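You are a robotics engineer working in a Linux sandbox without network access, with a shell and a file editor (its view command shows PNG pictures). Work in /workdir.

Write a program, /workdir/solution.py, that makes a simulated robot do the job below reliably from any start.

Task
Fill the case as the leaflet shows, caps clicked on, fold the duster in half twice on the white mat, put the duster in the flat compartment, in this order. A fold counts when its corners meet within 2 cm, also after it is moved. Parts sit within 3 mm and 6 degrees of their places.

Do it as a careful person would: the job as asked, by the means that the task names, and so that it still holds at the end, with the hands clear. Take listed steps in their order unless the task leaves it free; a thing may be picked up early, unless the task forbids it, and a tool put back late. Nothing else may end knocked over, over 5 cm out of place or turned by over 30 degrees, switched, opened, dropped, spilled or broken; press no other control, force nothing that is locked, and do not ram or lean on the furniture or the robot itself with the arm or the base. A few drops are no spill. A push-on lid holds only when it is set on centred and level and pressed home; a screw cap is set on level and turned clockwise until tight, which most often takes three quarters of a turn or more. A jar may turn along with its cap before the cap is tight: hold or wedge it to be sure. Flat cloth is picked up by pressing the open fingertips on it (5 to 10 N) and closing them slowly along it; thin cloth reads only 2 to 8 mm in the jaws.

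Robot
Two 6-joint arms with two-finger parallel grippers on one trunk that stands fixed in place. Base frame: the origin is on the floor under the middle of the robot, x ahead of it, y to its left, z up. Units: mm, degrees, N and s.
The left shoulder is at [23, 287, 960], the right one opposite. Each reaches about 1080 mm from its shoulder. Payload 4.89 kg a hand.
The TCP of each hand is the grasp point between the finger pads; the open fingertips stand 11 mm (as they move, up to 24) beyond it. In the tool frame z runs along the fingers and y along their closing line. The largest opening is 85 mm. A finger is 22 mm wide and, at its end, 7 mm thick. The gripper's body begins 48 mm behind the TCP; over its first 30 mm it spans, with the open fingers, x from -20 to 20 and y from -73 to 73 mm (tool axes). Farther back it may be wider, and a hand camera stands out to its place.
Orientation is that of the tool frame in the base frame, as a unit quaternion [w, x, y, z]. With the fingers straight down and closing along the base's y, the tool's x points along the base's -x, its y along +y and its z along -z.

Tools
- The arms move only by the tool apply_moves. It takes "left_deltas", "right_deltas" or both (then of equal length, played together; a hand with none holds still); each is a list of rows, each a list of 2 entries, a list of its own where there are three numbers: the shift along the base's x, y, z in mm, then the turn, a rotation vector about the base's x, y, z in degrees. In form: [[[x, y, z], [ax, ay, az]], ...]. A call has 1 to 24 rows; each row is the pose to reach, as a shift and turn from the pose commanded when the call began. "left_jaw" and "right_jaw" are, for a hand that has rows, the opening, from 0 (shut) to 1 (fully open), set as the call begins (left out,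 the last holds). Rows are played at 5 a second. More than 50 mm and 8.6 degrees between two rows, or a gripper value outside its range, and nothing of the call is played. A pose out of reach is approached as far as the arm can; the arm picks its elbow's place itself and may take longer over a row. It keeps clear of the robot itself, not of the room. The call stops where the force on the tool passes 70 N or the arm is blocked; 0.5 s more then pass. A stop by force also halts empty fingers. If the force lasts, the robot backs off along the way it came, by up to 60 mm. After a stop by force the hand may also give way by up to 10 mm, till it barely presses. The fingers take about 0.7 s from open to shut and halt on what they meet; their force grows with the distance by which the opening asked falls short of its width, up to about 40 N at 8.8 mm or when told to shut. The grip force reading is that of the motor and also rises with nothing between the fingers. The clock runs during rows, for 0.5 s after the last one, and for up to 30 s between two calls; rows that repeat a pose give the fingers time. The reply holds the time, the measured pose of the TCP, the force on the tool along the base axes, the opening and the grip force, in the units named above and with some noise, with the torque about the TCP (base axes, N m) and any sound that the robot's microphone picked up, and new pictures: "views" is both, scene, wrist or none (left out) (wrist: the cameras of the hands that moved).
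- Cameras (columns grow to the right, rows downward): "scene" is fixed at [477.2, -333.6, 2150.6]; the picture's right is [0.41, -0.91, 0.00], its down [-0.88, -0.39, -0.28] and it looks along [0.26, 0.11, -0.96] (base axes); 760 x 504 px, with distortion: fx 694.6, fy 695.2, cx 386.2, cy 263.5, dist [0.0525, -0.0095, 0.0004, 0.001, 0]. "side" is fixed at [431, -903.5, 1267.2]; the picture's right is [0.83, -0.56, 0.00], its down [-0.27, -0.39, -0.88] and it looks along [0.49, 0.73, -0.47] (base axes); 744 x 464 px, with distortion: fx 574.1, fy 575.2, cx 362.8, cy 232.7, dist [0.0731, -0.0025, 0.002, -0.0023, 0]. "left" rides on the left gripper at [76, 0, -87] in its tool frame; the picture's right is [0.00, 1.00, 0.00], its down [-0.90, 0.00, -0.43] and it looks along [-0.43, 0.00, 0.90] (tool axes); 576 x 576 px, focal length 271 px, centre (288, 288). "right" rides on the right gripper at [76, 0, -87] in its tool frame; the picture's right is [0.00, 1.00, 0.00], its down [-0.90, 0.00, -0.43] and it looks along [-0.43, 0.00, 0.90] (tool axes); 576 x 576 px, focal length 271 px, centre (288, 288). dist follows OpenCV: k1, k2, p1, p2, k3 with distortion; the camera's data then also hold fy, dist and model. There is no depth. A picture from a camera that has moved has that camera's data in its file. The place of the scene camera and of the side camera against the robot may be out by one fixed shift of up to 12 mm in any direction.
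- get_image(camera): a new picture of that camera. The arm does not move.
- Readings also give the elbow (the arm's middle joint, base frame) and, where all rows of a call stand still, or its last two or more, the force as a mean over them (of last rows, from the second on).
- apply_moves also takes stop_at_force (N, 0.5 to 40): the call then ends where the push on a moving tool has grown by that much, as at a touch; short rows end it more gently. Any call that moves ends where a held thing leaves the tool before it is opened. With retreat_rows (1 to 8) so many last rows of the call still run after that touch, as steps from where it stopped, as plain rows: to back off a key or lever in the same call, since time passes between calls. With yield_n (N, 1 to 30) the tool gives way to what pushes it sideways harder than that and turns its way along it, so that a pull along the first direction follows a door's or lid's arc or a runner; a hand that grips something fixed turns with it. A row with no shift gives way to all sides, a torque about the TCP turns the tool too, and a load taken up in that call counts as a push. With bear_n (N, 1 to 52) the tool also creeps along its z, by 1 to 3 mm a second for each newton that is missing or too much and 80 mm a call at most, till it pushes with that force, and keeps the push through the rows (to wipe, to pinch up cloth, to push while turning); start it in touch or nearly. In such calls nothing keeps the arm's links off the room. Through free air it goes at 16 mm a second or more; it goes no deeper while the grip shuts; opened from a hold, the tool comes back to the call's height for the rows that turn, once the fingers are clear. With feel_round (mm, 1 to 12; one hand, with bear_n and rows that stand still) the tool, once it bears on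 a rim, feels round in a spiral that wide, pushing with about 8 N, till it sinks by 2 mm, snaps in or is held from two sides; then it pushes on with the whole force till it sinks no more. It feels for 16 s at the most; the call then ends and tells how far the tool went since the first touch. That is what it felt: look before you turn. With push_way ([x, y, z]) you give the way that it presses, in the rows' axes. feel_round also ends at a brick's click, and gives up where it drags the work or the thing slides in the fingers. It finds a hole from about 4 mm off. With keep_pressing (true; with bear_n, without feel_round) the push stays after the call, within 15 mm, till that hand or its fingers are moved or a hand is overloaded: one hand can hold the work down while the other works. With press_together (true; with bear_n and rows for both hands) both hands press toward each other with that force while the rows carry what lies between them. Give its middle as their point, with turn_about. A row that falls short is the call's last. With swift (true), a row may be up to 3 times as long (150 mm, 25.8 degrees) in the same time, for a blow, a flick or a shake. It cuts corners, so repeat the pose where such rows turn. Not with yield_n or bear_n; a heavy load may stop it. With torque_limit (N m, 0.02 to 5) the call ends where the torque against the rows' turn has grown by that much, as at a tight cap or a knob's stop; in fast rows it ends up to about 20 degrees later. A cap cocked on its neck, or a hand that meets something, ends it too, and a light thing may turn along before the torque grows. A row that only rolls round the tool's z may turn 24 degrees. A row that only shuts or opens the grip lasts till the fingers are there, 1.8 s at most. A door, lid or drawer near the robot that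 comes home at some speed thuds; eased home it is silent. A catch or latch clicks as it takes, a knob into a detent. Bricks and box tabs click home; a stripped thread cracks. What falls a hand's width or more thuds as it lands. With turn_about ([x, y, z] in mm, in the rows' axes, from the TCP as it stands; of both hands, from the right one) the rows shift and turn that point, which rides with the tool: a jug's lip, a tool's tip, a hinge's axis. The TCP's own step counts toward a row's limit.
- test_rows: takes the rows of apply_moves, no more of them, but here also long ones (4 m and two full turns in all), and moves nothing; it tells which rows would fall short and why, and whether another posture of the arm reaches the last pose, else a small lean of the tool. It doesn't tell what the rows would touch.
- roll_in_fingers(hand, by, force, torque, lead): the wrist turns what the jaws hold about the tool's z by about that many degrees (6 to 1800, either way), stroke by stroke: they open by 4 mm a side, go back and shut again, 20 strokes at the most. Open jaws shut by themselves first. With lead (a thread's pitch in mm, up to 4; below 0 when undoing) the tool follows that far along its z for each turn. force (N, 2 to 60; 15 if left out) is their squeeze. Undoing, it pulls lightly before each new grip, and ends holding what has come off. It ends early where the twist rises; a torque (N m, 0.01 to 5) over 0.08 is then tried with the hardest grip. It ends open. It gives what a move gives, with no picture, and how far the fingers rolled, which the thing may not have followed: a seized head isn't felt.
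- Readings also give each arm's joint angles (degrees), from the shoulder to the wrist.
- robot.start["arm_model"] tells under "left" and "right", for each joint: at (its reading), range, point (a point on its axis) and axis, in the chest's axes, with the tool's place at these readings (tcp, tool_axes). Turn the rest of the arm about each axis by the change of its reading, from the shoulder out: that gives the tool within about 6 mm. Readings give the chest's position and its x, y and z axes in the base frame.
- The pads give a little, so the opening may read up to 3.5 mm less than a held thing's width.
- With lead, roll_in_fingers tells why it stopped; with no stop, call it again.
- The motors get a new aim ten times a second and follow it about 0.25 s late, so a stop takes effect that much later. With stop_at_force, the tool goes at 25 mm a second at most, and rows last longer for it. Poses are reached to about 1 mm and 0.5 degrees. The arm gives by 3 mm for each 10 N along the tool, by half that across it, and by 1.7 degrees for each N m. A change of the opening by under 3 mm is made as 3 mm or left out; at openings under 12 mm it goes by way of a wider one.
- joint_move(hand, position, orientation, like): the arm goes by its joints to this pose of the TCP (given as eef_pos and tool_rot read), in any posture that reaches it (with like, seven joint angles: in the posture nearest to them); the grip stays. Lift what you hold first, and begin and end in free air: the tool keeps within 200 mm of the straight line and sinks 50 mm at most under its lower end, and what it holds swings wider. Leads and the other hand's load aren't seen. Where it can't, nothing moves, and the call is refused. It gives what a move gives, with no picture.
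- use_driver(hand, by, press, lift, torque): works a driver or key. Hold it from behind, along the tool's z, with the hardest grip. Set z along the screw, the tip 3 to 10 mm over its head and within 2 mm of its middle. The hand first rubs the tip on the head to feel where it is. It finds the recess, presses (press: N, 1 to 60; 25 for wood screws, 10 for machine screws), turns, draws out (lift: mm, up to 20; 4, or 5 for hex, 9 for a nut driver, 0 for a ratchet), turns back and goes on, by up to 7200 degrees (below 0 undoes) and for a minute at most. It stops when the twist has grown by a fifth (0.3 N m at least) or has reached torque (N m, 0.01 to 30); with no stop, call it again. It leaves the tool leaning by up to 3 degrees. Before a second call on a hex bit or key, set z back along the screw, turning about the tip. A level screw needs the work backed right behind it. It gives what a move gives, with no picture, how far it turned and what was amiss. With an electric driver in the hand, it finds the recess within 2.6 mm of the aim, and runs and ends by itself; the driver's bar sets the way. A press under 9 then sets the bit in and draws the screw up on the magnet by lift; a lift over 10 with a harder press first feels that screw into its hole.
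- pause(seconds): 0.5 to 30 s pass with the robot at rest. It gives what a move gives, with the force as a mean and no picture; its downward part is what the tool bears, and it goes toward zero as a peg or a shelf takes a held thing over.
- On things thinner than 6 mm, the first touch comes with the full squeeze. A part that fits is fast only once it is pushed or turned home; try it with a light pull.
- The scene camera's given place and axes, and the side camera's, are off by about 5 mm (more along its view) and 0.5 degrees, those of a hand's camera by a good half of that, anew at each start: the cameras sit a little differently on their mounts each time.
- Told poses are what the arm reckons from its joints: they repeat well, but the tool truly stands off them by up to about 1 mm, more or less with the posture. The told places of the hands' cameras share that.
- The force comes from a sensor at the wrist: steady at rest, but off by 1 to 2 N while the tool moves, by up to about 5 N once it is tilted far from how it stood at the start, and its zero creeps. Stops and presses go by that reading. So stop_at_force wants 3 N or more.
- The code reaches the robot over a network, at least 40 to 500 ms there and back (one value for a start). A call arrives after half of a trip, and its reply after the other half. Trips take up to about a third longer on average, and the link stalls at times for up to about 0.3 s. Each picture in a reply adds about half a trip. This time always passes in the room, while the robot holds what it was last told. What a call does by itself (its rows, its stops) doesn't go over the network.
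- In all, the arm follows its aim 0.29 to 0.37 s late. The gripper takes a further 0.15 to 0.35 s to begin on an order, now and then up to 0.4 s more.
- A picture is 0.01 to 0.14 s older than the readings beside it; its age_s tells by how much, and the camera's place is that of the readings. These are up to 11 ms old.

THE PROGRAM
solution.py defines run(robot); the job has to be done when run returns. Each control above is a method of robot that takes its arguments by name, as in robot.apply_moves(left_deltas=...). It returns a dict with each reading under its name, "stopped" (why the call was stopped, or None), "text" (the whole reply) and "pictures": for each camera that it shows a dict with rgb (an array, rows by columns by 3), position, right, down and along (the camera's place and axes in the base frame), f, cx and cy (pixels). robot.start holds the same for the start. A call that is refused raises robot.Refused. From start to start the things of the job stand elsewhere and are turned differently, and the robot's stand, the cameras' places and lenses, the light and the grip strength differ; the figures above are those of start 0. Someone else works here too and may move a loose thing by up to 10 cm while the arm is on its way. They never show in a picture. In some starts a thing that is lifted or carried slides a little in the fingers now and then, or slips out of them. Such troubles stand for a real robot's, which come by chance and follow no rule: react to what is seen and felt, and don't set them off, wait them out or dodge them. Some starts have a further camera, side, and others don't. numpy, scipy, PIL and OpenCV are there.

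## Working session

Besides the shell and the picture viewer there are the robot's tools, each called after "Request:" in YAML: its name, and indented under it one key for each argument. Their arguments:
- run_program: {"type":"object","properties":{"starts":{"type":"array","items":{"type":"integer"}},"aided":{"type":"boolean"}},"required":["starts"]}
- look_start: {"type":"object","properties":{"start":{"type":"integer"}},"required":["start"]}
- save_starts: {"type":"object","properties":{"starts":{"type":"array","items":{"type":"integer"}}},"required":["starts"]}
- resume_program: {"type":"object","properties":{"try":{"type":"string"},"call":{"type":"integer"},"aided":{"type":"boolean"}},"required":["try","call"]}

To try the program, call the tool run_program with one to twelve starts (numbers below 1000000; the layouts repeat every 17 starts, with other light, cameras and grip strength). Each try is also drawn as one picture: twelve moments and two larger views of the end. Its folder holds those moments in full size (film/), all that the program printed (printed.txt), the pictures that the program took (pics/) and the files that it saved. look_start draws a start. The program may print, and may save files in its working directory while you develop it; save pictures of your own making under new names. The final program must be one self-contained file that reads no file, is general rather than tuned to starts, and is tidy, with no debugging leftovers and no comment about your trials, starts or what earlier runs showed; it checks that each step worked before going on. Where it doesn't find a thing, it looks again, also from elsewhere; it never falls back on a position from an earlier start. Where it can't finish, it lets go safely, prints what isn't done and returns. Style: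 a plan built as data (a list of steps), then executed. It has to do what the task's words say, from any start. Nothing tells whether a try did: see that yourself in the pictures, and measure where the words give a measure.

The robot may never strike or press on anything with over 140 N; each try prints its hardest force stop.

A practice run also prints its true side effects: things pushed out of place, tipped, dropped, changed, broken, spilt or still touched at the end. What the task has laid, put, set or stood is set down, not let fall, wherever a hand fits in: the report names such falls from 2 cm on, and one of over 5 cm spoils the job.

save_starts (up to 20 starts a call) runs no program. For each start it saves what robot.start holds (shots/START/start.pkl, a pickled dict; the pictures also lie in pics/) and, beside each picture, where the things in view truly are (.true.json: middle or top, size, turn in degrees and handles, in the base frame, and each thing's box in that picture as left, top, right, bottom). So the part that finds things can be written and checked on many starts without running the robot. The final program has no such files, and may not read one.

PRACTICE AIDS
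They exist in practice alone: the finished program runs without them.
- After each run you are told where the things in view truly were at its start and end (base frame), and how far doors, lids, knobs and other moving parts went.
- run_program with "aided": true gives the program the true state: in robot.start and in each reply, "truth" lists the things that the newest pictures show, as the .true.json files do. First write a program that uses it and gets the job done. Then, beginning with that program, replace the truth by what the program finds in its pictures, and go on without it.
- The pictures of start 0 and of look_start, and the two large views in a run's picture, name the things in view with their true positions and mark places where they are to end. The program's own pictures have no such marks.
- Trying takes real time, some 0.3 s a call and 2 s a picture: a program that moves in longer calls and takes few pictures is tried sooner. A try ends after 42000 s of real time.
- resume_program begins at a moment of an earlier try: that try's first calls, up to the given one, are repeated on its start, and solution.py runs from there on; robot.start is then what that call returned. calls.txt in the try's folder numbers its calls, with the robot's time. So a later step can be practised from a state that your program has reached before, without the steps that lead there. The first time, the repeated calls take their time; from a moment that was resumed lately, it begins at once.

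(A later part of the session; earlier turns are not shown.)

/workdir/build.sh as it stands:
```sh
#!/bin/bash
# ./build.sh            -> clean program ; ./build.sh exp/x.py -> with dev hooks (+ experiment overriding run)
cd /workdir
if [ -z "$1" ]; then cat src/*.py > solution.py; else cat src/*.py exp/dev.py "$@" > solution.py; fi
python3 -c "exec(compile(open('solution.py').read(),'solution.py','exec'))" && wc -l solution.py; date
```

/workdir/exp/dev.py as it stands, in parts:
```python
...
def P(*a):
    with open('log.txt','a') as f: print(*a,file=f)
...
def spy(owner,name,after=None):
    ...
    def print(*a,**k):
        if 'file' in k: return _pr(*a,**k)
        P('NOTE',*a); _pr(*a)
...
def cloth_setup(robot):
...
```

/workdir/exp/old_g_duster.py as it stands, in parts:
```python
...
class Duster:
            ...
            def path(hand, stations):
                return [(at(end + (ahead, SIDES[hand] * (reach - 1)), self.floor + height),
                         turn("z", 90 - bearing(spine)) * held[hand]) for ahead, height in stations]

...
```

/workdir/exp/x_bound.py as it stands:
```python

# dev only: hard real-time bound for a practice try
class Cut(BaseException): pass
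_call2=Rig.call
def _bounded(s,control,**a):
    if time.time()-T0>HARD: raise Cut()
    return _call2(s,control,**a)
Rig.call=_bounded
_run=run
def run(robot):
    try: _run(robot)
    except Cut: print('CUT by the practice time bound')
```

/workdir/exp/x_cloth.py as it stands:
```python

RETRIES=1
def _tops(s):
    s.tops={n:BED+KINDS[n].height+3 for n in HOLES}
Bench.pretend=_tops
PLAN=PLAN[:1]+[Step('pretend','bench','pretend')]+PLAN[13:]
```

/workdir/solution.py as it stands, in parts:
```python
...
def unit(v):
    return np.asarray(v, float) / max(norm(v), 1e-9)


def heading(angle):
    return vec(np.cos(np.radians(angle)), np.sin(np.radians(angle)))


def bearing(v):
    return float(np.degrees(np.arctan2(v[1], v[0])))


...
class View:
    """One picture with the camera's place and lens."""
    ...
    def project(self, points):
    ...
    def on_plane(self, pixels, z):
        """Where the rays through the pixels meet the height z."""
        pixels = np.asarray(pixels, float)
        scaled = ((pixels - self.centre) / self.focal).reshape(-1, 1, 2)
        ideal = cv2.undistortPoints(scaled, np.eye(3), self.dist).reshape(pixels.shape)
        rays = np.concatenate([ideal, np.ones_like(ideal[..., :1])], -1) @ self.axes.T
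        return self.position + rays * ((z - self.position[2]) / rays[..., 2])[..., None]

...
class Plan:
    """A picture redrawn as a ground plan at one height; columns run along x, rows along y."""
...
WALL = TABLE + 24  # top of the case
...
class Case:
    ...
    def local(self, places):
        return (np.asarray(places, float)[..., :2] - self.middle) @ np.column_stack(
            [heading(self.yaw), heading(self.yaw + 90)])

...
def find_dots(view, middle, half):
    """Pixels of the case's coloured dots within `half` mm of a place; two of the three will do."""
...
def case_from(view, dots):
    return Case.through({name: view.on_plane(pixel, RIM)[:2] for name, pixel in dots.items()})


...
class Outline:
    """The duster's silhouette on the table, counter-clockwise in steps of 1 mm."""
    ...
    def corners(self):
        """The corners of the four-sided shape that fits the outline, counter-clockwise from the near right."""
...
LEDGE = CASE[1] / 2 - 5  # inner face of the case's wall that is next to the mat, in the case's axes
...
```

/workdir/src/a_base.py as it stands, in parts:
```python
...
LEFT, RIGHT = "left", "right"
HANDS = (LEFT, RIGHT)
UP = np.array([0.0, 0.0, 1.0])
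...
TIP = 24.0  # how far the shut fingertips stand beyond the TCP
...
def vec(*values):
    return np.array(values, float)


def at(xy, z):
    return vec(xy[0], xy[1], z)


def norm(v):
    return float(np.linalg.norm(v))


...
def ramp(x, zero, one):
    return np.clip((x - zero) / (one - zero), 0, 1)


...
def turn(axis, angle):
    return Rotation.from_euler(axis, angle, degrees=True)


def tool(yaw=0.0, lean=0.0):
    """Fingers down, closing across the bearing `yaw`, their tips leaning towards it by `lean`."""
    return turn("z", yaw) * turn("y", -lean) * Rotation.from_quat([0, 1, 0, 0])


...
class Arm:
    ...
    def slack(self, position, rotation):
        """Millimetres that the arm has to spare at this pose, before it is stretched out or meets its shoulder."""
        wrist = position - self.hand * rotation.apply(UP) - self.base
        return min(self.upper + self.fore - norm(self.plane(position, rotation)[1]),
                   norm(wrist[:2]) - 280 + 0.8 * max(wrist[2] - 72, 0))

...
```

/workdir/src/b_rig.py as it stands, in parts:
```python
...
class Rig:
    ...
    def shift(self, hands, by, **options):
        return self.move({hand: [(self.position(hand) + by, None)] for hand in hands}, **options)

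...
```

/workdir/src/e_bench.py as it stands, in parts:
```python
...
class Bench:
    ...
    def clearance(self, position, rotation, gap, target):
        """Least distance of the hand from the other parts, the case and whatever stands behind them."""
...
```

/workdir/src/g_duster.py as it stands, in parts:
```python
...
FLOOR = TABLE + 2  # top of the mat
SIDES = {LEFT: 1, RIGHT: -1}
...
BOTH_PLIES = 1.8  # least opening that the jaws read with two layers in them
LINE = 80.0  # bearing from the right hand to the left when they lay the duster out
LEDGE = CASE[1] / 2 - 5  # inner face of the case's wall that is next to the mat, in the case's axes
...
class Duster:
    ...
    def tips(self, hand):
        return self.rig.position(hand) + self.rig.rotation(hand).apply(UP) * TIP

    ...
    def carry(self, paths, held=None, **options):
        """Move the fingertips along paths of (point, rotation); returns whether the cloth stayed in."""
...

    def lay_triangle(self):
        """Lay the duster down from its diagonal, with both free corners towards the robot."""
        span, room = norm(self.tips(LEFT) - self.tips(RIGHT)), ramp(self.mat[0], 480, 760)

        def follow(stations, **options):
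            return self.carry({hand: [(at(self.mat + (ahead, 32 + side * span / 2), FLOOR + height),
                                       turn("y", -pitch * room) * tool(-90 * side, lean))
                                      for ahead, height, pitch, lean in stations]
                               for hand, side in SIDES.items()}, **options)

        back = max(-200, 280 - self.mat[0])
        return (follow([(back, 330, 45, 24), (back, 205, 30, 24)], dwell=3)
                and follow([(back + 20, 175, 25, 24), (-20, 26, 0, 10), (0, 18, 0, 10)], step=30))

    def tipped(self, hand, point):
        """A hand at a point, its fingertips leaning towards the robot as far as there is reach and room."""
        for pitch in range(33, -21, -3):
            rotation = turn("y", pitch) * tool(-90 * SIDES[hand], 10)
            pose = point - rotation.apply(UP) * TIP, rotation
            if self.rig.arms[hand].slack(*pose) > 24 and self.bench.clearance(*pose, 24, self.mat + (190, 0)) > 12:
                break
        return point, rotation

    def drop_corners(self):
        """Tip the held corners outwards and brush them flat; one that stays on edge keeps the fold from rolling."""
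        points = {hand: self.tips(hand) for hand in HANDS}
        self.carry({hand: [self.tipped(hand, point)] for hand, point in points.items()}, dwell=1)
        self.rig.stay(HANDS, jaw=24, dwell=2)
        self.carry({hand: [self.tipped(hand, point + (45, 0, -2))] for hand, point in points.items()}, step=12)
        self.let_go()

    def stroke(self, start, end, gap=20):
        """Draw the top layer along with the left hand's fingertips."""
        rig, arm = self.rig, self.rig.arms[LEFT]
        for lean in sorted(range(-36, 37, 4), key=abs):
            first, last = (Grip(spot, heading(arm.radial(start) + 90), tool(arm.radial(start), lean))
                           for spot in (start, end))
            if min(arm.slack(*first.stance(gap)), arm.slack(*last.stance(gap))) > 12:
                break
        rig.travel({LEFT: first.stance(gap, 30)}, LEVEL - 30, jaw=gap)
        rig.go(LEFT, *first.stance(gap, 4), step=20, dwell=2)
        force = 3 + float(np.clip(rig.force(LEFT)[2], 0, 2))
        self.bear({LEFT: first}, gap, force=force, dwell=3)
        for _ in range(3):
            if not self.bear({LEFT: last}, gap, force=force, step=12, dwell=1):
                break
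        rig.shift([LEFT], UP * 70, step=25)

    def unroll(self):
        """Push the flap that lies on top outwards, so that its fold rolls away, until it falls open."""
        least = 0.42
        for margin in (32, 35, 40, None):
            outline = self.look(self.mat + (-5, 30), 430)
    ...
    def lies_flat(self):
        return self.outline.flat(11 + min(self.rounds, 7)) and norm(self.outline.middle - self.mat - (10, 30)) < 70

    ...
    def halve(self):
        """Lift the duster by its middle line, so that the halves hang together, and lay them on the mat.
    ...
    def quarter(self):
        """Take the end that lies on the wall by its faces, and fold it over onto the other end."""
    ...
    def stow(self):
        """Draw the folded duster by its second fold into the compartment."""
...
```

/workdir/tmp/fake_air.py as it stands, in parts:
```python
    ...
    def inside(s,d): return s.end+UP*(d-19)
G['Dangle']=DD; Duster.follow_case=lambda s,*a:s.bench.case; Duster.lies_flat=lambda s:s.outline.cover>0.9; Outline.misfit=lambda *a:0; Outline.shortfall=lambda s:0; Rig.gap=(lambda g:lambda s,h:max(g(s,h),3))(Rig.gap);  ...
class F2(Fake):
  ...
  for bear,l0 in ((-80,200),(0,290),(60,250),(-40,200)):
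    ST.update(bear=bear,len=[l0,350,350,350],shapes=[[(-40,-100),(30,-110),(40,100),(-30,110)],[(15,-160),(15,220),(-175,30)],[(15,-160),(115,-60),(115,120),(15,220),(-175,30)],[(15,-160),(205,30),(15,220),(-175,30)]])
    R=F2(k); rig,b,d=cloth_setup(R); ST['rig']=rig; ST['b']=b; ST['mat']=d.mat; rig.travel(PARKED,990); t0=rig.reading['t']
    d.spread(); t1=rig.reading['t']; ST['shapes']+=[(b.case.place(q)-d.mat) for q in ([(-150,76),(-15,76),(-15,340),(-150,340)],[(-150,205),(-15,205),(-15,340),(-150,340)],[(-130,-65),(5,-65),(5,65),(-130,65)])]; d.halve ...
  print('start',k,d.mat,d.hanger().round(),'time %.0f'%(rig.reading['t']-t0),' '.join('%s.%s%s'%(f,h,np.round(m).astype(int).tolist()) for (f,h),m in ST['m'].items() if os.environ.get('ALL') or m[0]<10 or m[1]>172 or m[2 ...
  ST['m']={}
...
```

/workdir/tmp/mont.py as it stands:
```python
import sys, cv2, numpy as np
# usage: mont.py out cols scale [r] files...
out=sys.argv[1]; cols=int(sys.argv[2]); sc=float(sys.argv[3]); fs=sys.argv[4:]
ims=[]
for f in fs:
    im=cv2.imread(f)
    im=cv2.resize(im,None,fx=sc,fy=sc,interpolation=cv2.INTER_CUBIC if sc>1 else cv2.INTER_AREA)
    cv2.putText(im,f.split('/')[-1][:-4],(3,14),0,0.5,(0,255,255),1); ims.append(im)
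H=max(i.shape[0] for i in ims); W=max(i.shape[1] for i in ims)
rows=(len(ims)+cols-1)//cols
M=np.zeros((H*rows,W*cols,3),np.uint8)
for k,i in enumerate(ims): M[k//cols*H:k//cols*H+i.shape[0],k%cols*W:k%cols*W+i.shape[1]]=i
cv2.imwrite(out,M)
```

View /workdir/tmp/m.png

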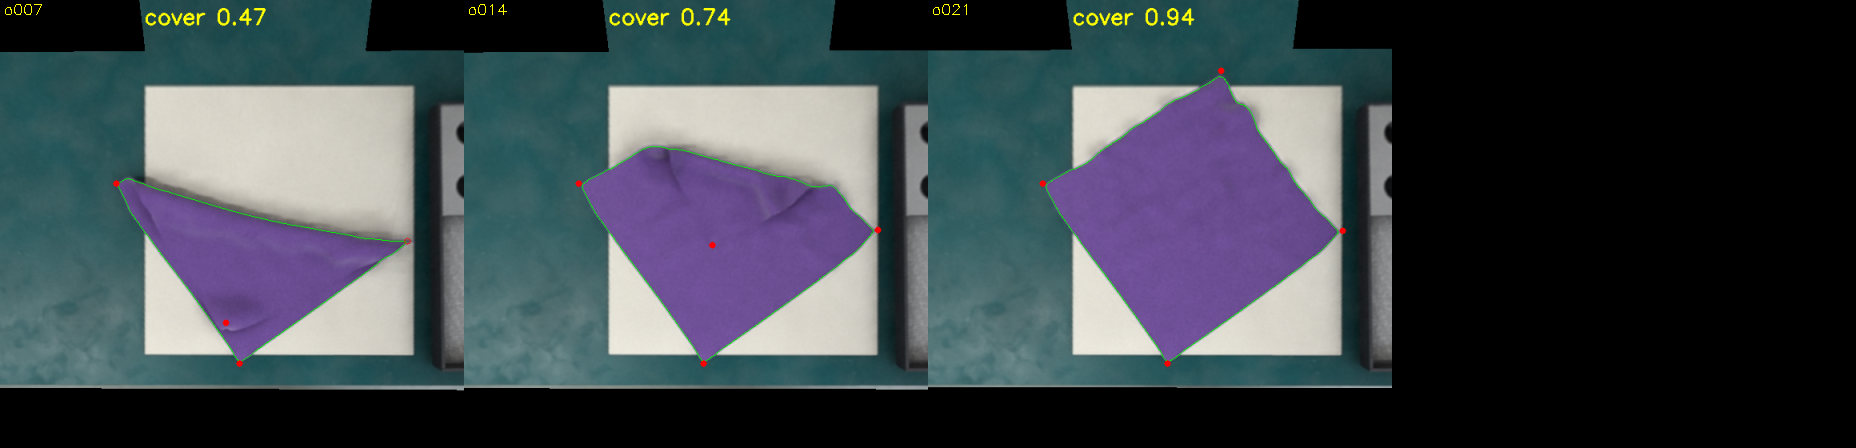

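```bash
cd /workdir; python3 - <<'E'
s=open('src/g_duster.py').read()
def rep(a,b):
    global s
    assert s.count(a)==1,a
    s=s.replace(a,b)
old=s[s.index('    def lay_triangle(self):'):s.index('    def stroke(self, start, end, gap=20):')]
new='''    def tipped(self, hand, point):
        """How far a hand at a point can swing its fingertips towards the robot, and how it then stands."""
        for pitch, lean in itertools.product(range(33, -21, -3), range(10, 36, 5)):
            rotation = turn("y", pitch) * tool(-90 * SIDES[hand], lean)
            pose = point - rotation.apply(UP) * TIP, rotation
            if self.rig.arms[hand].slack(*pose) > 20 and self.bench.clearance(*pose, 24, self.mat + (190, 0)) > 10:
                break
        return pitch, rotation

    def lay_triangle(self):
        """Lay the duster down from its diagonal, with both free corners towards the robot.

        The right corner is laid as much nearer as its hand needs in order to tip it.
        """
        span, room = norm(self.tips(LEFT) - self.tips(RIGHT)), ramp(self.mat[0], 480, 760)
        for nearer in (0, 15, 30, 45):
            if self.tipped(RIGHT, at(self.mat + (-nearer, 32 - span / 2), FLOOR + 18))[0] >= 30:
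                break
        skews = {LEFT: nearer / 5, RIGHT: -nearer}

        def follow(stations, **options):
            return self.carry({hand: [(at(self.mat + (ahead + skewed * skews[hand], 32 + side * span / 2),
                                          FLOOR + height), turn("y", -pitch * room) * tool(-90 * side, lean))
                                      for ahead, skewed, height, pitch, lean in stations]
                               for hand, side in SIDES.items()}, **options)

        back = max(-200, 280 - self.mat[0])
        return (follow([(back, 0, 330, 45, 24), (back, 0, 205, 30, 24)], dwell=3)
                and follow([(back + 20, 0, 175, 25, 24), (-20, 1, 26, 0, 10), (0, 1, 18, 0, 10)], step=30))

    def drop_corners(self):
        """Tip the held corners outwards and let go; one that stays on edge keeps the fold from rolling."""
        self.carry({hand: [(self.tips(hand), self.tipped(hand, self.tips(hand))[1])] for hand in HANDS}, dwell=1)
        self.rig.shift(HANDS, vec(8, 0, 1), jaw=30, dwell=2)
        self.rig.shift(HANDS, vec(14, 0, 60), step=30)
        self.holding.clear()

'''
rep(old,new)
rep('LINE = 80.0  # bearing from the right hand to the left when they lay the duster out','LINE = 70.0  # best bearing from the right hand to the left when they lift the duster by its middle line')
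open('src/g_duster.py','w').write(s)
E
sed -e "s/^G\['Dangle'\]=DD;/G['Dangle']=DD; _tp=Duster.tipped; Duster.tipped=lambda s,h,p:(lambda r:(ST.__setitem__('tip'+h,(round(p[0]-s.mat[0]),r[0],round(np.degrees(np.arcsin(abs(r[1].apply(UP)[1])))))),r)[1])(_tp(s,h,p));/" -e "s/print('start',k,/print('start',k,ST['tipleft'],ST['tipright'],/" -e "s/for bear,l0 in .*/for bear,l0 in ((-80,200),):/" -e "s/\[(15,-160),(205,30),(15,220),(-175,30)\]\])/[(-18,-165),(186,-5),(45,206),(-180,50)]])/" tmp/fake_air.py > tmp/fake_air2.py
./build.sh exp/x_cloth.py; python3 tmp/fake_air2.py 0 1 2 3 6 8 9 10 11 15 16 2>&1 | grep -v put_down | cut -c1-330
cat > exp/x_w.py <<'E'

HARD=1500
MOUNTS={790:[3.37,-0.6,5.26,0.04,-0.21,-0.08],740:[0.94,-1.67,1.89,0.27,0.07,0.03]}
spy(Duster,'tipped',lambda r,s,h,p:(h,p.round(),r[0]))
def run(robot):
    rig,b,d=cloth_setup(robot); DEV['cloth']=2
    rig.mounts[LEFT]=np.array(MOUNTS[int(d.mat[0])]); d.holding=set(HANDS); d.rounds=1
    try:
        d.lay_triangle(); d.drop_corners(); d.unroll(); P('NOTE flat',d.lies_flat())
        if d.lies_flat(): d.halve(); d.quarter(); d.stow(); print('Done')
    except (Trouble,robot.Refused) as t: print('Trouble',t)
E
./build.sh exp/x_w.py exp/x_bound.py
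```

```text
2012 solution.py
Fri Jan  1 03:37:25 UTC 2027
start 0 (9, 24, 20) (-45, 30, 35) [840. 150.] [ 743.  125. 1533.] time 178 look.l[6,101,7,43,1051,83,123] look.r[9,81,5,40,1036,81,117] drop_corners.l[1,100,0,16,991,99,110] drop_corners.r[5,80,3,39,949,24,112] stroke.l[6,12,3,1,1005,99,128] lay_halves.r[36,72,9,3,1014,5,123] let_go.r[126,66,0,0,1036,5,119] take_end.l[16,20,1,60
start 1 (9, 33, 10) (-45, 33, 25) [690. 300.] [ 640.  165. 1562.] time 179 drop_corners.r[42,66,3,36,962,4,120] lay_halves.r[40,62,9,0,1014,5,129] let_go.r[216,57,0,0,1036,5,129] take_end.l[104,54,7,41,918,4,112] quarter.l[143,48,6,41,941,6,135]
start 2 (0, 33, 10) (0, 30, 30) [740. 250.] [ 670.  165. 1562.] time 180 look.r[8,71,5,38,1046,57,119] drop_corners.r[8,71,2,37,959,5,113] lay_halves.r[31,63,9,1,1014,5,123] let_go.r[165,57,0,0,1036,5,123] take_end.l[40,48,7,44,918,4,104] quarter.l[75,42,6,42,941,6,126]
start 3 (0, 33, 10) (0, 33, 10) [440.  50.] [ 640.  130. 1562.] time 178 catch.r[92,58,13,49,1076,99,272] lay_halves.r[87,71,10,0,1014,5,154] let_go.r[87,63,0,0,1036,5,152] take_end.l[19,72,4,25,918,4,108] quarter.l[55,68,6,45,940,6,179]
start 6 (0, 33, 10) (0, 33, 10) [540. 150.] [ 640.  150. 1562.] time 177 lay_halves.r[214,67,10,0,1014,5,143] let_go.r[253,61,0,0,1036,5,143] take_end.l[57,64,6,33,918,4,109] quarter.l[99,59,6,44,941,6,150]
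start 8 (9, 30, 10) (-45, 30, 35) [790. 300.] [ 714.  157. 1535.] time 181 drop_corners.l[8,110,1,7,991,99,112] lay_halves.r[23,61,9,3,1014,5,119] let_go.r[115,50,0,0,1036,5,117] take_end.l[73,38,6,49,918,4,105] quarter.l[101,38,6,44,941,6,121]
start 9 (0, 33, 10) (0, 33, 25) [740. 200.] [ 670.  165. 1562.] time 179 drop_corners.r[8,75,2,33,964,11,115] lay_halves.r[36,69,9,0,1014,5,127] let_go.r[199,66,0,0,1036,5,127] take_end.l[9,50,7,46,918,5,101] quarter.l[42,45,5,44,941,6,131]
start 10 (0, 33, 10) (0, 33, 20) [740. 150.] [ 670.  150. 1562.] time 179 look.r[7,78,5,28,1058,80,120] drop_corners.r[3,77,2,27,970,12,116] lay_halves.r[47,73,9,0,1014,5,129] let_go.r[223,70,0,0,1036,5,129] take_end.l[15,45,5,54,909,5,99] quarter.l[46,40,5,50,939,7,135]
start 11 (9, 30, 10) (-45, 21, 25) [790. 300.] [ 714.  157. 1535.] time 180 drop_corners.l[8,110,2,7,991,99,109] drop_corners.r[7,66,2,32,985,9,110] lay_halves.r[23,63,9,3,1014,5,120] let_go.r[135,58,0,0,1036,5,120] take_end.l[63,48,8,44,918,4,107] quarter.l[95,42,6,42,941,6,127]
start 15 (9, 33, 10) (-45, 33, 25) [790. 200.] [ 714.  157. 1535.] time 178 look.l[7,100,7,42,1061,75,127] drop_corners.l[3,102,1,8,984,99,113] drop_corners.r[12,76,3,34,965,9,115] lay_halves.r[32,67,9,0,1014,5,126] let_go.r[191,63,0,0,1036,5,126] take_end.l[14,49,7,46,918,5,101] quarter.l[49,43,5,44,941,6,129]
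start 16 (0, 33, 10) (0, 33, 10) [690. 200.] [ 640.  165. 1562.] time 178 look.r[9,73,5,21,1069,62,125] drop_corners.r[10,73,2,21,983,11,119] lay_halves.r[102,68,9,0,1014,5,134] let_go.r[279,63,0,0,1036,5,134] take_end.l[35,58,7,38,918,4,107] quarter.l[72,53,6,44,941,6,140]
2029 solution.py
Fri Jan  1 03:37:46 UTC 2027
```

```bash
cd /workdir; python3 - <<'E'
s=open('src/g_duster.py').read()
def rep(a,b):
    global s
    assert s.count(a)==1,a
    s=s.replace(a,b)
rep('''            pose = point - rotation.apply(UP) * TIP, rotation
            if self.rig.arms[hand].slack(*pose) > 20 and self.bench.clearance(*pose, 24, self.mat + (190, 0)) > 10:''','''            pose = point + (6, 0, 0) - rotation.apply(UP) * TIP, rotation
            if self.rig.arms[hand].slack(*pose) > 14 and self.bench.clearance(*pose, 30, self.mat + (190, 0)) > 8:''')
rep('FLOOR + 18))[0] >= 30:','FLOOR + 18))[0] >= 27:')
rep('''        self.rig.shift(HANDS, vec(8, 0, 1), jaw=30, dwell=2)
        self.rig.shift(HANDS, vec(14, 0, 60), step=30)
''','''        self.rig.shift(HANDS, vec(6, 0, 1), jaw=30, dwell=2)
        self.carry({hand: [(self.tips(hand) + (14, 0, 60), self.rig.rotation(hand))] for hand in HANDS}, step=30)
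''')
open('src/g_duster.py','w').write(s)
E
./build.sh exp/x_cloth.py; ALL=1 python3 tmp/fake_air2.py 0 1 2 3 4 5 6 7 8 9 10 11 12 13 14 15 16 2>&1 | grep -v put_down | python3 -c "
import sys,re
for l in sys.stdin: print(l.split('[')[0],*re.findall(r'(?:drop_corners|look)\.\w\[[^]]*\]',l))"
./build.sh exp/x_w.py exp/x_bound.py
```

```text
2012 solution.py
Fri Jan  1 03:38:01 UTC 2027
start 0 (6, 24, 10) (-30, 27, 35)  look.l[11,98,7,43,1051,83,123] look.r[28,81,5,41,1041,83,117] drop_corners.l[34,98,0,9,1006,99,112] drop_corners.r[30,81,3,41,954,29,111]
start 1 (3, 33, 10) (-15, 27, 15)  look.l[80,106,8,40,1061,75,134] look.r[24,66,4,27,1077,72,121] drop_corners.l[91,113,2,7,980,99,121] drop_corners.r[32,66,2,27,990,8,117]
start 2 (0, 33, 10) (0, 27, 25)  look.l[41,102,8,41,1061,74,128] look.r[32,72,5,34,1061,69,119] drop_corners.l[51,107,1,8,980,99,118] drop_corners.r[32,72,2,34,975,12,114]
start 3 (0, 33, 10) (0, 33, 10)  look.l[79,91,10,45,1061,75,145] look.r[112,77,5,18,1065,68,133] drop_corners.l[147,92,0,10,980,99,143] drop_corners.r[218,77,2,18,980,12,144]
start 4 (3, 33, 10) (-15, 27, 15)  look.l[80,106,8,38,1061,75,134] look.r[24,66,4,27,1077,67,120] drop_corners.l[91,113,2,7,980,99,121] drop_corners.r[32,66,2,27,990,10,116]
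start 5 (0, 33, 10) (0, 27, 20)  look.l[83,106,8,38,1061,75,133] look.r[28,66,4,31,1070,63,120] drop_corners.l[94,113,2,7,980,99,121] drop_corners.r[27,66,2,31,983,9,115]
start 6 (0, 33, 10) (0, 33, 10)  look.l[144,99,9,43,1061,75,135] look.r[146,72,5,20,1065,77,131] drop_corners.l[230,103,1,8,980,99,135] drop_corners.r[157,72,2,21,980,14,134]
start 7 (0, 33, 10) (0, 27, 35)  look.l[83,106,8,38,1061,74,132] look.r[54,65,4,42,1041,57,120] drop_corners.l[94,113,2,7,980,99,121] drop_corners.r[61,65,2,42,954,9,119]
start 8 (9, 30, 10) (-45, 30, 35)  look.l[29,106,8,38,1061,74,126] look.r[32,69,5,46,1031,56,119] drop_corners.l[32,110,1,7,991,99,112] drop_corners.r[31,69,2,46,947,16,111]
start 9 (0, 33, 10) (0, 33, 25)  look.l[29,99,7,43,1061,75,127] look.r[27,77,5,35,1053,72,120] drop_corners.l[55,103,1,8,980,99,119] drop_corners.r[29,77,2,35,964,12,115]
start 10 (0, 33, 10) (0, 33, 20)  look.l[20,97,6,44,1061,82,125] look.r[31,79,5,29,1063,82,120] drop_corners.l[55,99,1,9,980,99,119] drop_corners.r[25,79,2,29,970,13,116]
start 11 (9, 30, 10) (-45, 21, 25)  look.l[29,106,7,40,1061,75,130] look.r[28,67,4,33,1068,67,119] drop_corners.l[32,110,2,7,991,99,109] drop_corners.r[27,67,2,33,985,9,110]
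start 12 (0, 33, 10) (0, 27, 15)  look.l[40,99,6,44,1061,74,130] look.r[24,74,5,24,1080,69,121] drop_corners.l[55,103,1,8,980,99,119] drop_corners.r[25,74,1,24,991,12,115]
start 13 (3, 33, 10) (-15, 27, 15)  look.l[80,106,8,37,1061,74,131] look.r[24,66,4,27,1077,83,120] drop_corners.l[91,113,2,7,980,99,121] drop_corners.r[32,66,2,27,990,12,117]
start 14 (9, 30, 10) (-45, 27, 35)  look.l[29,106,8,39,1061,74,128] look.r[28,68,5,44,1038,56,118] drop_corners.l[32,110,1,7,991,99,112] drop_corners.r[27,68,2,44,954,8,110]
start 15 (9, 33, 10) (-45, 33, 30)  look.l[23,100,7,42,1061,75,127] look.r[29,77,5,38,1042,62,120] drop_corners.l[27,102,1,8,984,99,113] drop_corners.r[31,77,3,38,953,10,115]
start 16 (0, 33, 10) (0, 33, 10)  look.l[93,100,8,43,1061,75,133] look.r[30,74,5,22,1075,64,125] drop_corners.l[105,105,1,8,980,99,123] drop_corners.r[31,74,2,22,983,11,119]
2029 solution.py
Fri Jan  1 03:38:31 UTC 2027
```

Request:
resume_program:
  try: "069_start45"
  call: 55
  aided: true

```text
start 45: the program ran to its end; ended at 277 s after 71 calls; force stops 0; side effects: lens cloth is still touched; picture: runs/072_start45/film.png
truly, at the start (base frame, mm): eyepiece case middle [770.0, 9.0, 752.0], turned -89.0 degrees; red eyepiece middle [849.0, -280.0, 771.0], turned 157.0 degrees; yellow eyepiece middle [827.0, -176.0, 771.0], turned -127.0 degrees; blue eyepiece middle [717.0, -276.0, 771.0], turned -16.0 degrees; brass extender tube middle [884.0, -412.0, 779.0], turned 15.0 degrees; lens fluid bottle middle [653.0, -278.0, 780.0], turned -25.0 degrees; orange dust blower middle [690.0, -204.0, 791.0], turned -51.0 degrees; white eye cap middle [619.0, -221.0, 747.0], turned -13.0 degrees; white eye cap middle [673.0, -416.0, 747.0], turned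 161.0 degrees; white eye cap middle [760.0, -378.0, 747.0], turned -67.0 degrees; green tube cap middle [936.0, -279.0, 747.0], turned -129.0 degrees; teal bottle cap middle [617.0, -153.0, 747.0], turned -75.0 degrees; duster middle [761.0, 274.0, 761.0], its own corners [[726.0, 353.0, 743.0], [768.0, 281.0, 742.0], [838.0, 182.0, 743.0], [731.0, 239.0, 759.0]], 19% lying open; white mat top [790.0, 300.0, 742.0], turned -90.0 degrees; flat compartment top [704.0, 8.0, 745.0], turned -89.0 degrees
truly, at the end (base frame, mm): eyepiece case middle [770.0, 9.0, 752.0], turned -89.0 degrees; red eyepiece middle [849.0, -280.0, 771.0], turned 157.0 degrees; yellow eyepiece middle [827.0, -176.0, 771.0], turned -127.0 degrees; blue eyepiece middle [717.0, -276.0, 771.0], turned -16.0 degrees; brass extender tube middle [884.0, -412.0, 779.0], turned 15.0 degrees; lens fluid bottle middle [653.0, -278.0, 780.0], turned -25.0 degrees; orange dust blower middle [690.0, -204.0, 791.0], turned -51.0 degrees; white eye cap middle [619.0, -221.0, 747.0], turned -13.0 degrees; white eye cap middle [673.0, -416.0, 747.0], turned 161.0 degrees; white eye cap middle [760.0, -378.0, 747.0], turned -67.0 degrees; green tube cap middle [936.0, -279.0, 747.0], turned -129.0 degrees; teal bottle cap middle [617.0, -153.0, 747.0], turned -75.0 degrees; duster middle [683.0, 291.0, 745.0], its own corners [[754.0, 343.0, 744.0], [745.0, 363.0, 743.0], [730.0, 358.0, 758.0], [752.0, 342.0, 743.0]], 24% lying open; white mat top [790.0, 300.0, 742.0], turned -90.0 degrees; flat compartment top [704.0, 8.0, 745.0], turned -89.0 degrees
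CUT by the practice time bound
```

```bash
cd /workdir; ./build.sh; cut -c1-220 runs/072_start45/log.txt | grep -vE "^#.*(get_image|look|stroke|bear|view)" | head -70; python3 tmp/mont.py tmp/m.png 4 0.8 runs/072_start45/o*.png
```

```text
1868 solution.py
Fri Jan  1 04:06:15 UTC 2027
NOTE level span 323 [[-26, 14, -141], [-12, -186, 21], [2, -7, -180], [-7, 186, 13]]
===== lay_triangle []
  >> tipped ('right', array([790., 170., 760.]), 6)
  >> tipped ('right', array([775., 170., 760.]), 9)
  >> tipped ('right', array([760., 170., 760.]), 15)
  >> tipped ('right', array([745., 170., 760.]), 27)
#2 t=130 r=153 carry/_bounded  l[579.2 503.  965.9] F[0 1 0] g1.5/36 r[578.1 161.5 966.5] F[0 1 0] g1.5/36 [[569,345,805],[577,147,968],[586,325,766],[582,518,960]] 0.28 z983 
#3 t=133 r=209 carry/_bounded  l[798.8 497.9 783. ] F[0 0 0] g1.5/36 r[744.6 165.6 783.4] F[0 1 0] g1.5/35 [[654,372,743],[745,152,788],[609,349,741],[799,514,781]] 0.42 z802 
  >> tipped ('left', array([799., 494., 759.]), 30)
  >> tipped ('right', array([745., 170., 760.]), 24)
#4 t=135 r=248 carry/_bounded  l[810.7 497.8 780.1] F[ 0 -1  0] g1.5/36 r[752.6 157.6 778.6] F[1 0 0] g1.5/36 [[640,371,744],[753,143,779],[610,349,741],[810,514,778]] 0.47 z801 
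#5 t=136 r=269 drop_corners/_bounded  l[816.5 497.9 781.8] F[ 0 -1  0] g29.6/0 r[758.5 157.5 779.7] F[1 0 0] g29.6/0 [[640,371,744],[762,140,764],[610,349,741],[822,508,765]] 0.49 z784 
#6 t=138 r=283 carry/_bounded  l[827.7 497.7 842.5] F[0 0 0] g29.6/0 r[771.  155.9 839.2] F[1 0 0] g29.6/0 [[640,371,744],[767,140,762],[610,349,741],[834,504,744]] 0.50 z775 
===== unroll []
OUTLINE o009 cover 0.482 whole True ear 185 
  QUAD sides [273, 253, 270, 251] gaps [7, 184, 8, 1] TRUE d [37, 235, 262, 264, 272, 371] [[28,23,2],[9,-4,20],[-2,1,-1],[6,-5,2]]
===== stroke []
OUTLINE o016 cover 0.710 whole True ear 131 
  QUAD sides [302, 125, 271, 279] gaps [18, 13, 7, 1] TRUE d  [[142,-4,1],[2,12,1],[-1,1,-1],[6,-2,-1]]
===== stroke []
OUTLINE o023 cover 0.835 whole True ear 65 
  QUAD sides [278, 171, 269, 275] gaps [10, 1, 6, 2] TRUE d  [[-35,-25,2],[3,7,5],[-1,2,-1],[7,0,-1]]
  >> misfit 9.8
NOTE flat True
  >> misfit 9.8
===== halve []
#24 t=179 r=502 follow_case/_bounded  l[811.5   9.5 923.3] F[0 0 0] g84.7/0 r[ 299.8 -680.2 1080. ] F[0 1 0] g85.1/0 [[885,339,744],[778,134,747],[610,349,741],[834,507,741]] 0.84 z774 
  >> follow_case (array([767.8,   9.8]), 0.8)
#26 t=184 r=518 set_down/_bounded  l[857.5 220.2 888.1] F[0 0 0] g44.1/0 r[ 533.  -158.3  956.8] F[0 0 0] g44.1/0 [[885,339,744],[778,134,747],[610,349,741],[834,507,741]] 0.84 z774 
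#27 t=189 r=531 set_down/_bounded  l[893.2 385.9 804.1] F[0 0 0] g44.1/0 r[715.7 253.1 805.4] F[0 0 0] g44.1/0 [[885,339,744],[778,134,747],[610,349,741],[834,507,741]] 0.84 z774 
#28 t=191 r=542 set_down/_bounded  l[892.6 385.4 769.2] F[0 0 0] g44.1/0 r[714.7 252.9 770.2] F[0 0 1] g44.1/0 [[885,339,744],[778,133,747],[610,349,741],[834,507,741]] 0.84 z774 
  >> pinch (True, 'L1.9/36(rise -0.1 lean 0) R4.9/6(rise 0.9 lean 8)')
===== lay_halves [90, 226.77392940428365, 0]
#36 t=206 r=737 carry/_bounded  l[890.9 385.8 927.5] F[ 0  0 -1] g1.9/36 r[712.  247.7 925. ] F[ 0  0 -1] g1.5/36 [[911,384,782],[696,228,774],[689,237,777],[912,395,782]] 0.12 z916 
#37 t=208 r=773 carry/_bounded  l[793.5 388.4 930.9] F[0 0 0] g1.9/36 r[788.1 158.2 931.2] F[0 0 0] g1.5/36 [[813,399,786],[795,131,783],[793,131,784],[796,406,785]] 0.11 z921 
#38 t=210 r=805 carry/_bounded  l[799.5 388.2 900.7] F[0 0 0] g1.9/36 r[794.9 157.4 898.4] F[0 0 0] g1.5/36 [[817,400,756],[807,132,751],[805,133,752],[799,407,755]] 0.11 z889 
#39 t=213 r=858 carry/_bounded  l[650.2 388.5 771.6] F[1 0 0] g1.9/36 r[650.7 161.1 774.8] F[3 0 3] g1.5/36 [[773,401,744],[774,129,746],[771,128,746],[772,405,743]] 0.49 z768 
===== lay_halves [90.75730065867987, 225.77392940428365, 22.0]
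#40 t=216 r=892 carry/_bounded  l[650.  388.8 930.9] F[0 0 0] g1.9/36 r[650.2 161.6 928.6] F[ 0  0 -1] g1.5/36 [[677,401,787],[679,132,786],[672,130,788],[662,404,785]] 0.14 z921 
#41 t=218 r=922 carry/_bounded  l[773.3 340.6 931.3] F[0 0 0] g1.9/36 r[774.2 113.2 952.6] F[ 0  1 -1] g1.5/36 [[796,345,787],[800,75,809],[796,75,810],[780,348,784]] 0.11 z944 
#42 t=220 r=952 carry/_bounded  l[781.  341.3 900.3] F[0 0 1] g1.9/36 r[780.1 113.7 921.9] F[0 0 0] g1.5/36 [[800,346,755],[792,75,776],[792,74,778],[788,348,753]] 0.11 z913 
#43 t=223 r=1006 carry/_bounded  l[630.2 333.1 771.4] F[0 0 1] g1.9/35 r[633.3 107.7 793.9] F[1 1 0] g1.5/35 [[754,343,743],[739,77,758],[733,77,757],[752,342,743]] 0.46 z787 
#44 t=225 r=1036 let_go/_bounded  l[630.3 333.  771.4] F[0 0 0] g23.9/0 r[633.4 107.6 793.8] F[1 1 0] g23.6/0 [[754,343,743],[740,77,758],[733,77,757],[752,342,743]] 0.47 z792 
#45 t=226 r=1049 let_go/_bounded  l[630.3 334.  832.1] F[0 0 0] g23.9/0 r[633.2 107.5 854. ] F[ 0  0 -1] g23.6/0 [[754,343,743],[740,77,758],[733,77,757],[752,342,743]] 0.47 z792 
OUTLINE o047 cover 0.475 whole True ear 15 
  QUAD sides [128, 260, 133, 274] gaps [2, 7, 2, 2] TRUE d [2, 7, 266, 266, 267, 267] [[3,6,1],[-9,0,16],[-16,0,15],[1,5,1]]
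  >> misfit 7.6
===== quarter []
#48 t=235 r=1076 follow_case/_bounded  l[809.5  10.4 924. ] F[0 0 0] g85.1/0 r[ 299.9 -680.5 1080.1] F[0 1 0] g85.1/0 [[754,343,743],[740,77,758],[733,77,757],[752,342,743]] 0.47 z792 
  >> follow_case (array([767.7,  10. ]), 0.7)
#50 t=238 r=1087 take_end/_bounded  l[689.6  66.8 812.3] F[ 0 -3  2] g44.5/0 [[754,343,743],[740,77,758],[733,77,757],[752,342,743]] 0.47 z792 
#51 t=240 r=1092 take_end/_bounded  l[689.4  67.1 782.1] F[ 0 -4  2] g44.5/0 [[754,343,743],[740,77,758],[733,77,757],[752,342,743]] 0.47 z792 
#52 t=242 r=1107 take_end/_bounded  l[689.8  85.7 781.9] F[ 0 -4  1] g44.5/0 [[754,343,743],[741,78,761],[732,83,750],[752,342,743]] 0.47 z792 
#53 t=243 r=1134 take_end/_bounded  l[689.5  80.1 779.9] F[-1 -2  3] g8.7/35 [[754,343,743],[741,78,768],[726,86,751],[752,342,743]] 0.47 z793 
  >> take_end lean 0 L8.7/35
#54 t=248 r=1209 carry/_bounded  l[692.1 359.7 769.3] F[1 1 1] g1.9/35 [[754,344,744],[744,363,755],[726,333,760],[752,342,743]] 0.26 z765 
#55 t=250 r=1233 quarter/_bounded  l[691.8 352.1 776.4] F[0 2 0] g20.1/0 [[754,343,744],[744,362,755],[727,335,773],[752,342,743]] 0.26 z773 
#56 t=252 r=1251 quarter/_bounded  l[694.9 387.9 784.4] F[ 0  1 -1] g20.1/0 [[754,343,744],[745,364,743],[728,358,760],[752,342,743]] 0.27 z763 
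#57 t=253 r=1255 let_go/_bounded  l[694.9 387.7 784.3] F[ 0  1 -1] g23.9/0 [[754,343,744],[745,364,743],[728,358,760],[752,342,743]] 0.27 z763 
#58 t=254 r=1260 let_go/_bounded  l[695.  387.6 844.4] F[0 1 0] g23.9/0 [[754,343,744],[745,364,743],[728,358,760],[752,342,743]] 0.27 z763 
OUTLINE o060 cover 0.260 whole True ear 17 
  QUAD sides [141, 137, 135, 139] gaps [3, 4, 4, 4] TRUE d [2, 23, 23, 25, 33, 34] [[9,-16,2],[0,5,1],[-17,-1,18],[7,-17,1]]
  >> shortfall 0.0
  >> misfit 6.4
  >> rumpled False
===== stow []
#61 t=260 r=1277 follow_case/_bounded  l[808.7   9.7 923.2] F[0 0 0] g85.1/0 r[ 300.2 -679.5 1079.8] F[0 1 0] g85.1/0 [[754,343,744],[745,364,743],[728,358,760],[752,342,743]] 0.27 z763 
  >> follow_case (array([767.7,  10. ]), 0.8)
#63 t=264 r=1288 set_down/_bounded  l[685.3 223.2 803.7] F[0 0 0] g44.5/0 [[754,343,744],[745,364,743],[728,358,760],[752,342,743]] 0.27 z763 
#64 t=265 r=1300 set_down/_bounded  l[684.3 221.4 772.4] F[0 0 1] g44.5/0 [[754,343,744],[745,364,743],[728,358,760],[752,342,743]] 0.27 z763 
```

View /workdir/tmp/m.png

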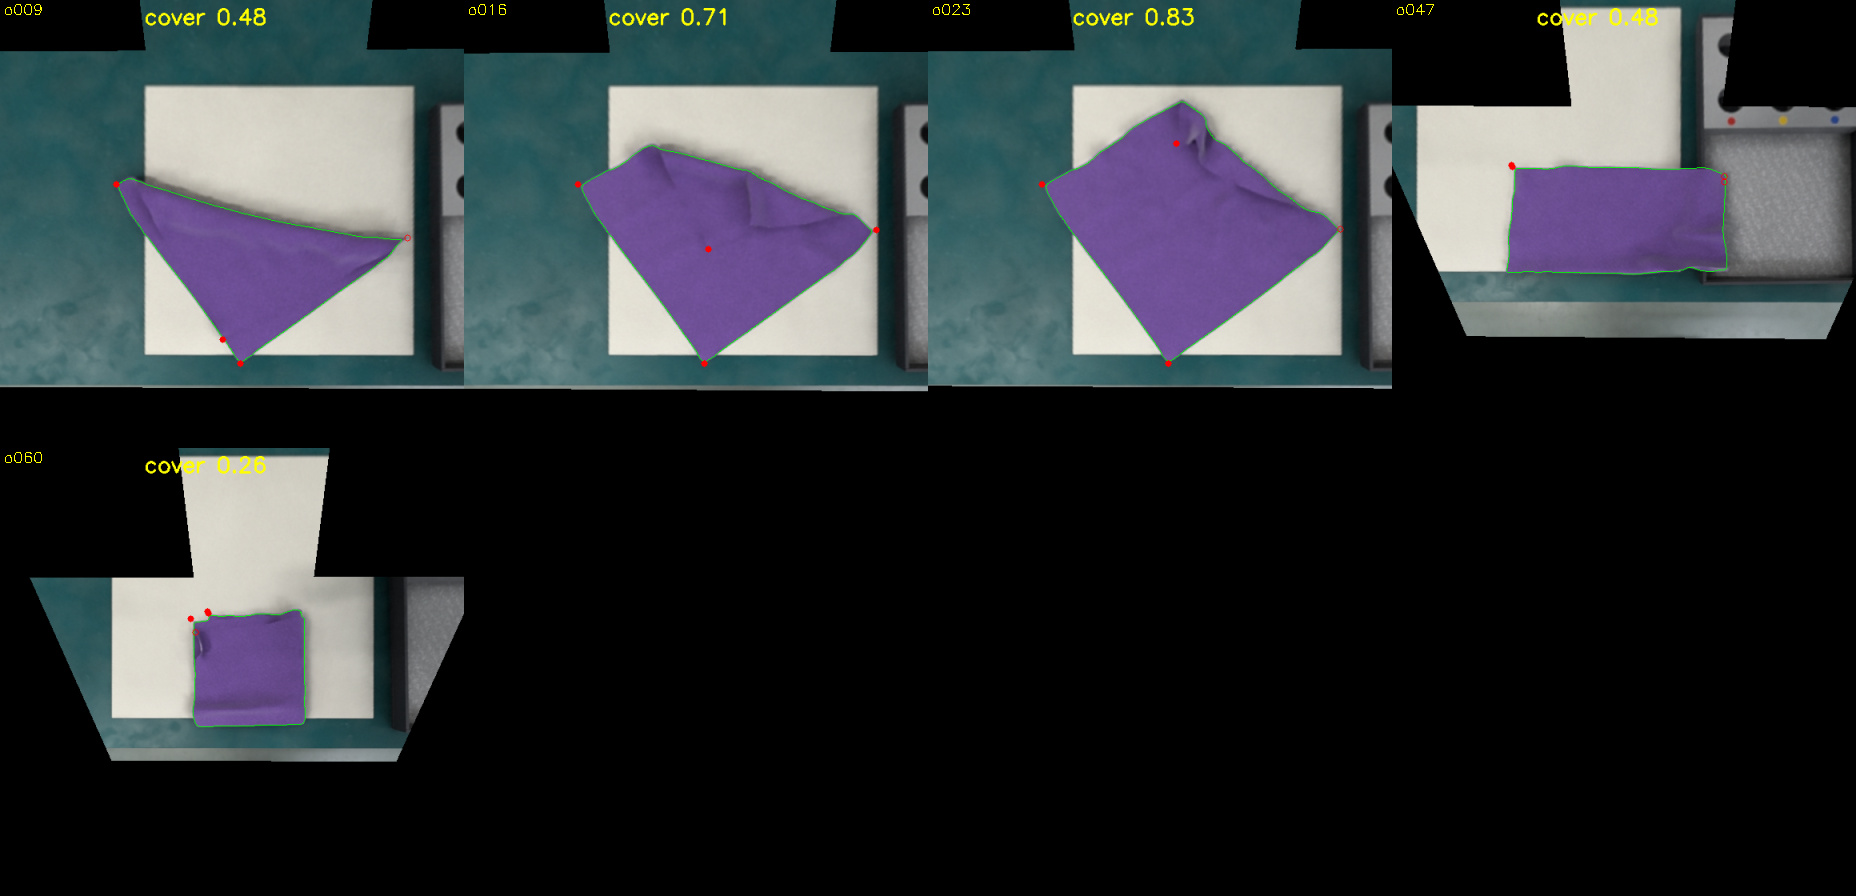

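```bash
cd /workdir; cat > tmp/ov.py <<'E'
import sys,json,glob,os,re,pickle
exec(open('/workdir/solution.py').read())
def load(f,m):
    j=json.load(open(f[:-4]+'.json')); j['rgb']=cv2.imread(f)[:,:,::-1].copy(); return View(j,m,True)
R={'068_start35':405,'068_start36':792,'068_start39':648,'068_start41':401,'068_start43':452,'064_start34':638,'064_start37':296,'064_start42':278,'064_start46':273,'072_start45':60,'061_start26':18}
for r,n in R.items():
    fs=sorted(glob.glob('runs/%s/pics/*_left.png'%r),key=lambda f:int(os.path.basename(f).split('_')[0])); ns=[int(os.path.basename(f).split('_')[0]) for f in fs]
    m=np.zeros(6)
    try:
        L=[l for l in open('runs/%s/log.txt'%r) if 'fit_mount' in l][-1]; m=np.array(eval(re.search(r'array\((\[.*?\])\)',L)[1]))
    except Exception: pass
    if r.startswith('072'): m=np.array([3.37,-0.6,5.26,0.04,-0.21,-0.08])
    i=min(range(len(ns)),key=lambda i:abs(ns[i]-n)); vq=load(fs[i],m); c0=vq.on_plane(vec(288,260),FLOOR)[:2]
    oq=Outline(Plan(vq,c0,340,FLOOR+4)); strip=case=None
    for j in range(i-1,max(i-4,-1),-1):
        v=load(fs[j],m); c=v.on_plane(vec(288,260),FLOOR)[:2]
        if case is None:
            d=find_dots(v,c0+(110,-290),120)
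            if d and len(d)==3: case=case_from(v,d)
        try: o=Outline(Plan(v,c,340,FLOOR+4))
        except Trouble: continue
        if o.whole and 0.42<o.cover<0.6: strip=o; break
    if strip is None or case is None: print(r,'none',strip,case); continue
    a,b,c,d=strip.corners(); v=strip.plan.view
    hang=[LEDGE-case.local(v.on_plane(v.project(at(b+(a-b)*f,FLOOR+4)),WALL))[1] for f in (0,0.45,1)]
    way=heading(bearing(c-d)+90); Q=oq.corners(); rel=oq.points-c; al=rel@unit(d-c); out=rel@way
    prof=[out[(al>lo)&(al<hi)].max() for lo,hi in((8,30),(50,80),(105,128))]
    print(r,ns[i],'hang far/mid/near',np.round(hang),'len %.0f %.0f'%(norm(b-c),norm(a-d)),'over far/mid/near',np.round(prof),'Qc-c',np.round([(Q[2]-c)@way,(Q[2]-c)@unit(d-c)]),'far edge',round(al[(out>-60)&(out<-15)].min()))
E
python3 tmp/ov.py
```

```text
068_start35 405 hang far/mid/near [19. 18. 17.] len 269 270 over far/mid/near [15. 11. 11.] Qc-c [13.  6.] far edge 0
068_start36 792 hang far/mid/near [19. 18. 17.] len 275 272 over far/mid/near [13. 13. 17.] Qc-c [11. -1.] far edge -2
068_start39 648 hang far/mid/near [17. 17. 16.] len 274 271 over far/mid/near [14. 18. 22.] Qc-c [12. -4.] far edge -4
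068_start41 401 hang far/mid/near [19. 20. 21.] len 274 274 over far/mid/near [13. 14. 17.] Qc-c [11. -0.] far edge -2
068_start43 452 hang far/mid/near [13. 14. 16.] len 265 270 over far/mid/near [ 7. 10. 12.] Qc-c [ 6. -2.] far edge -3
Traceback (most recent call last):
  File "/workdir/tmp/ov.py", line 14, in <module>
    oq=Outline(Plan(vq,c0,340,FLOOR+4)); strip=case=None
  File "<string>", line 1116, in __init__
Trouble: the duster is not in view
```

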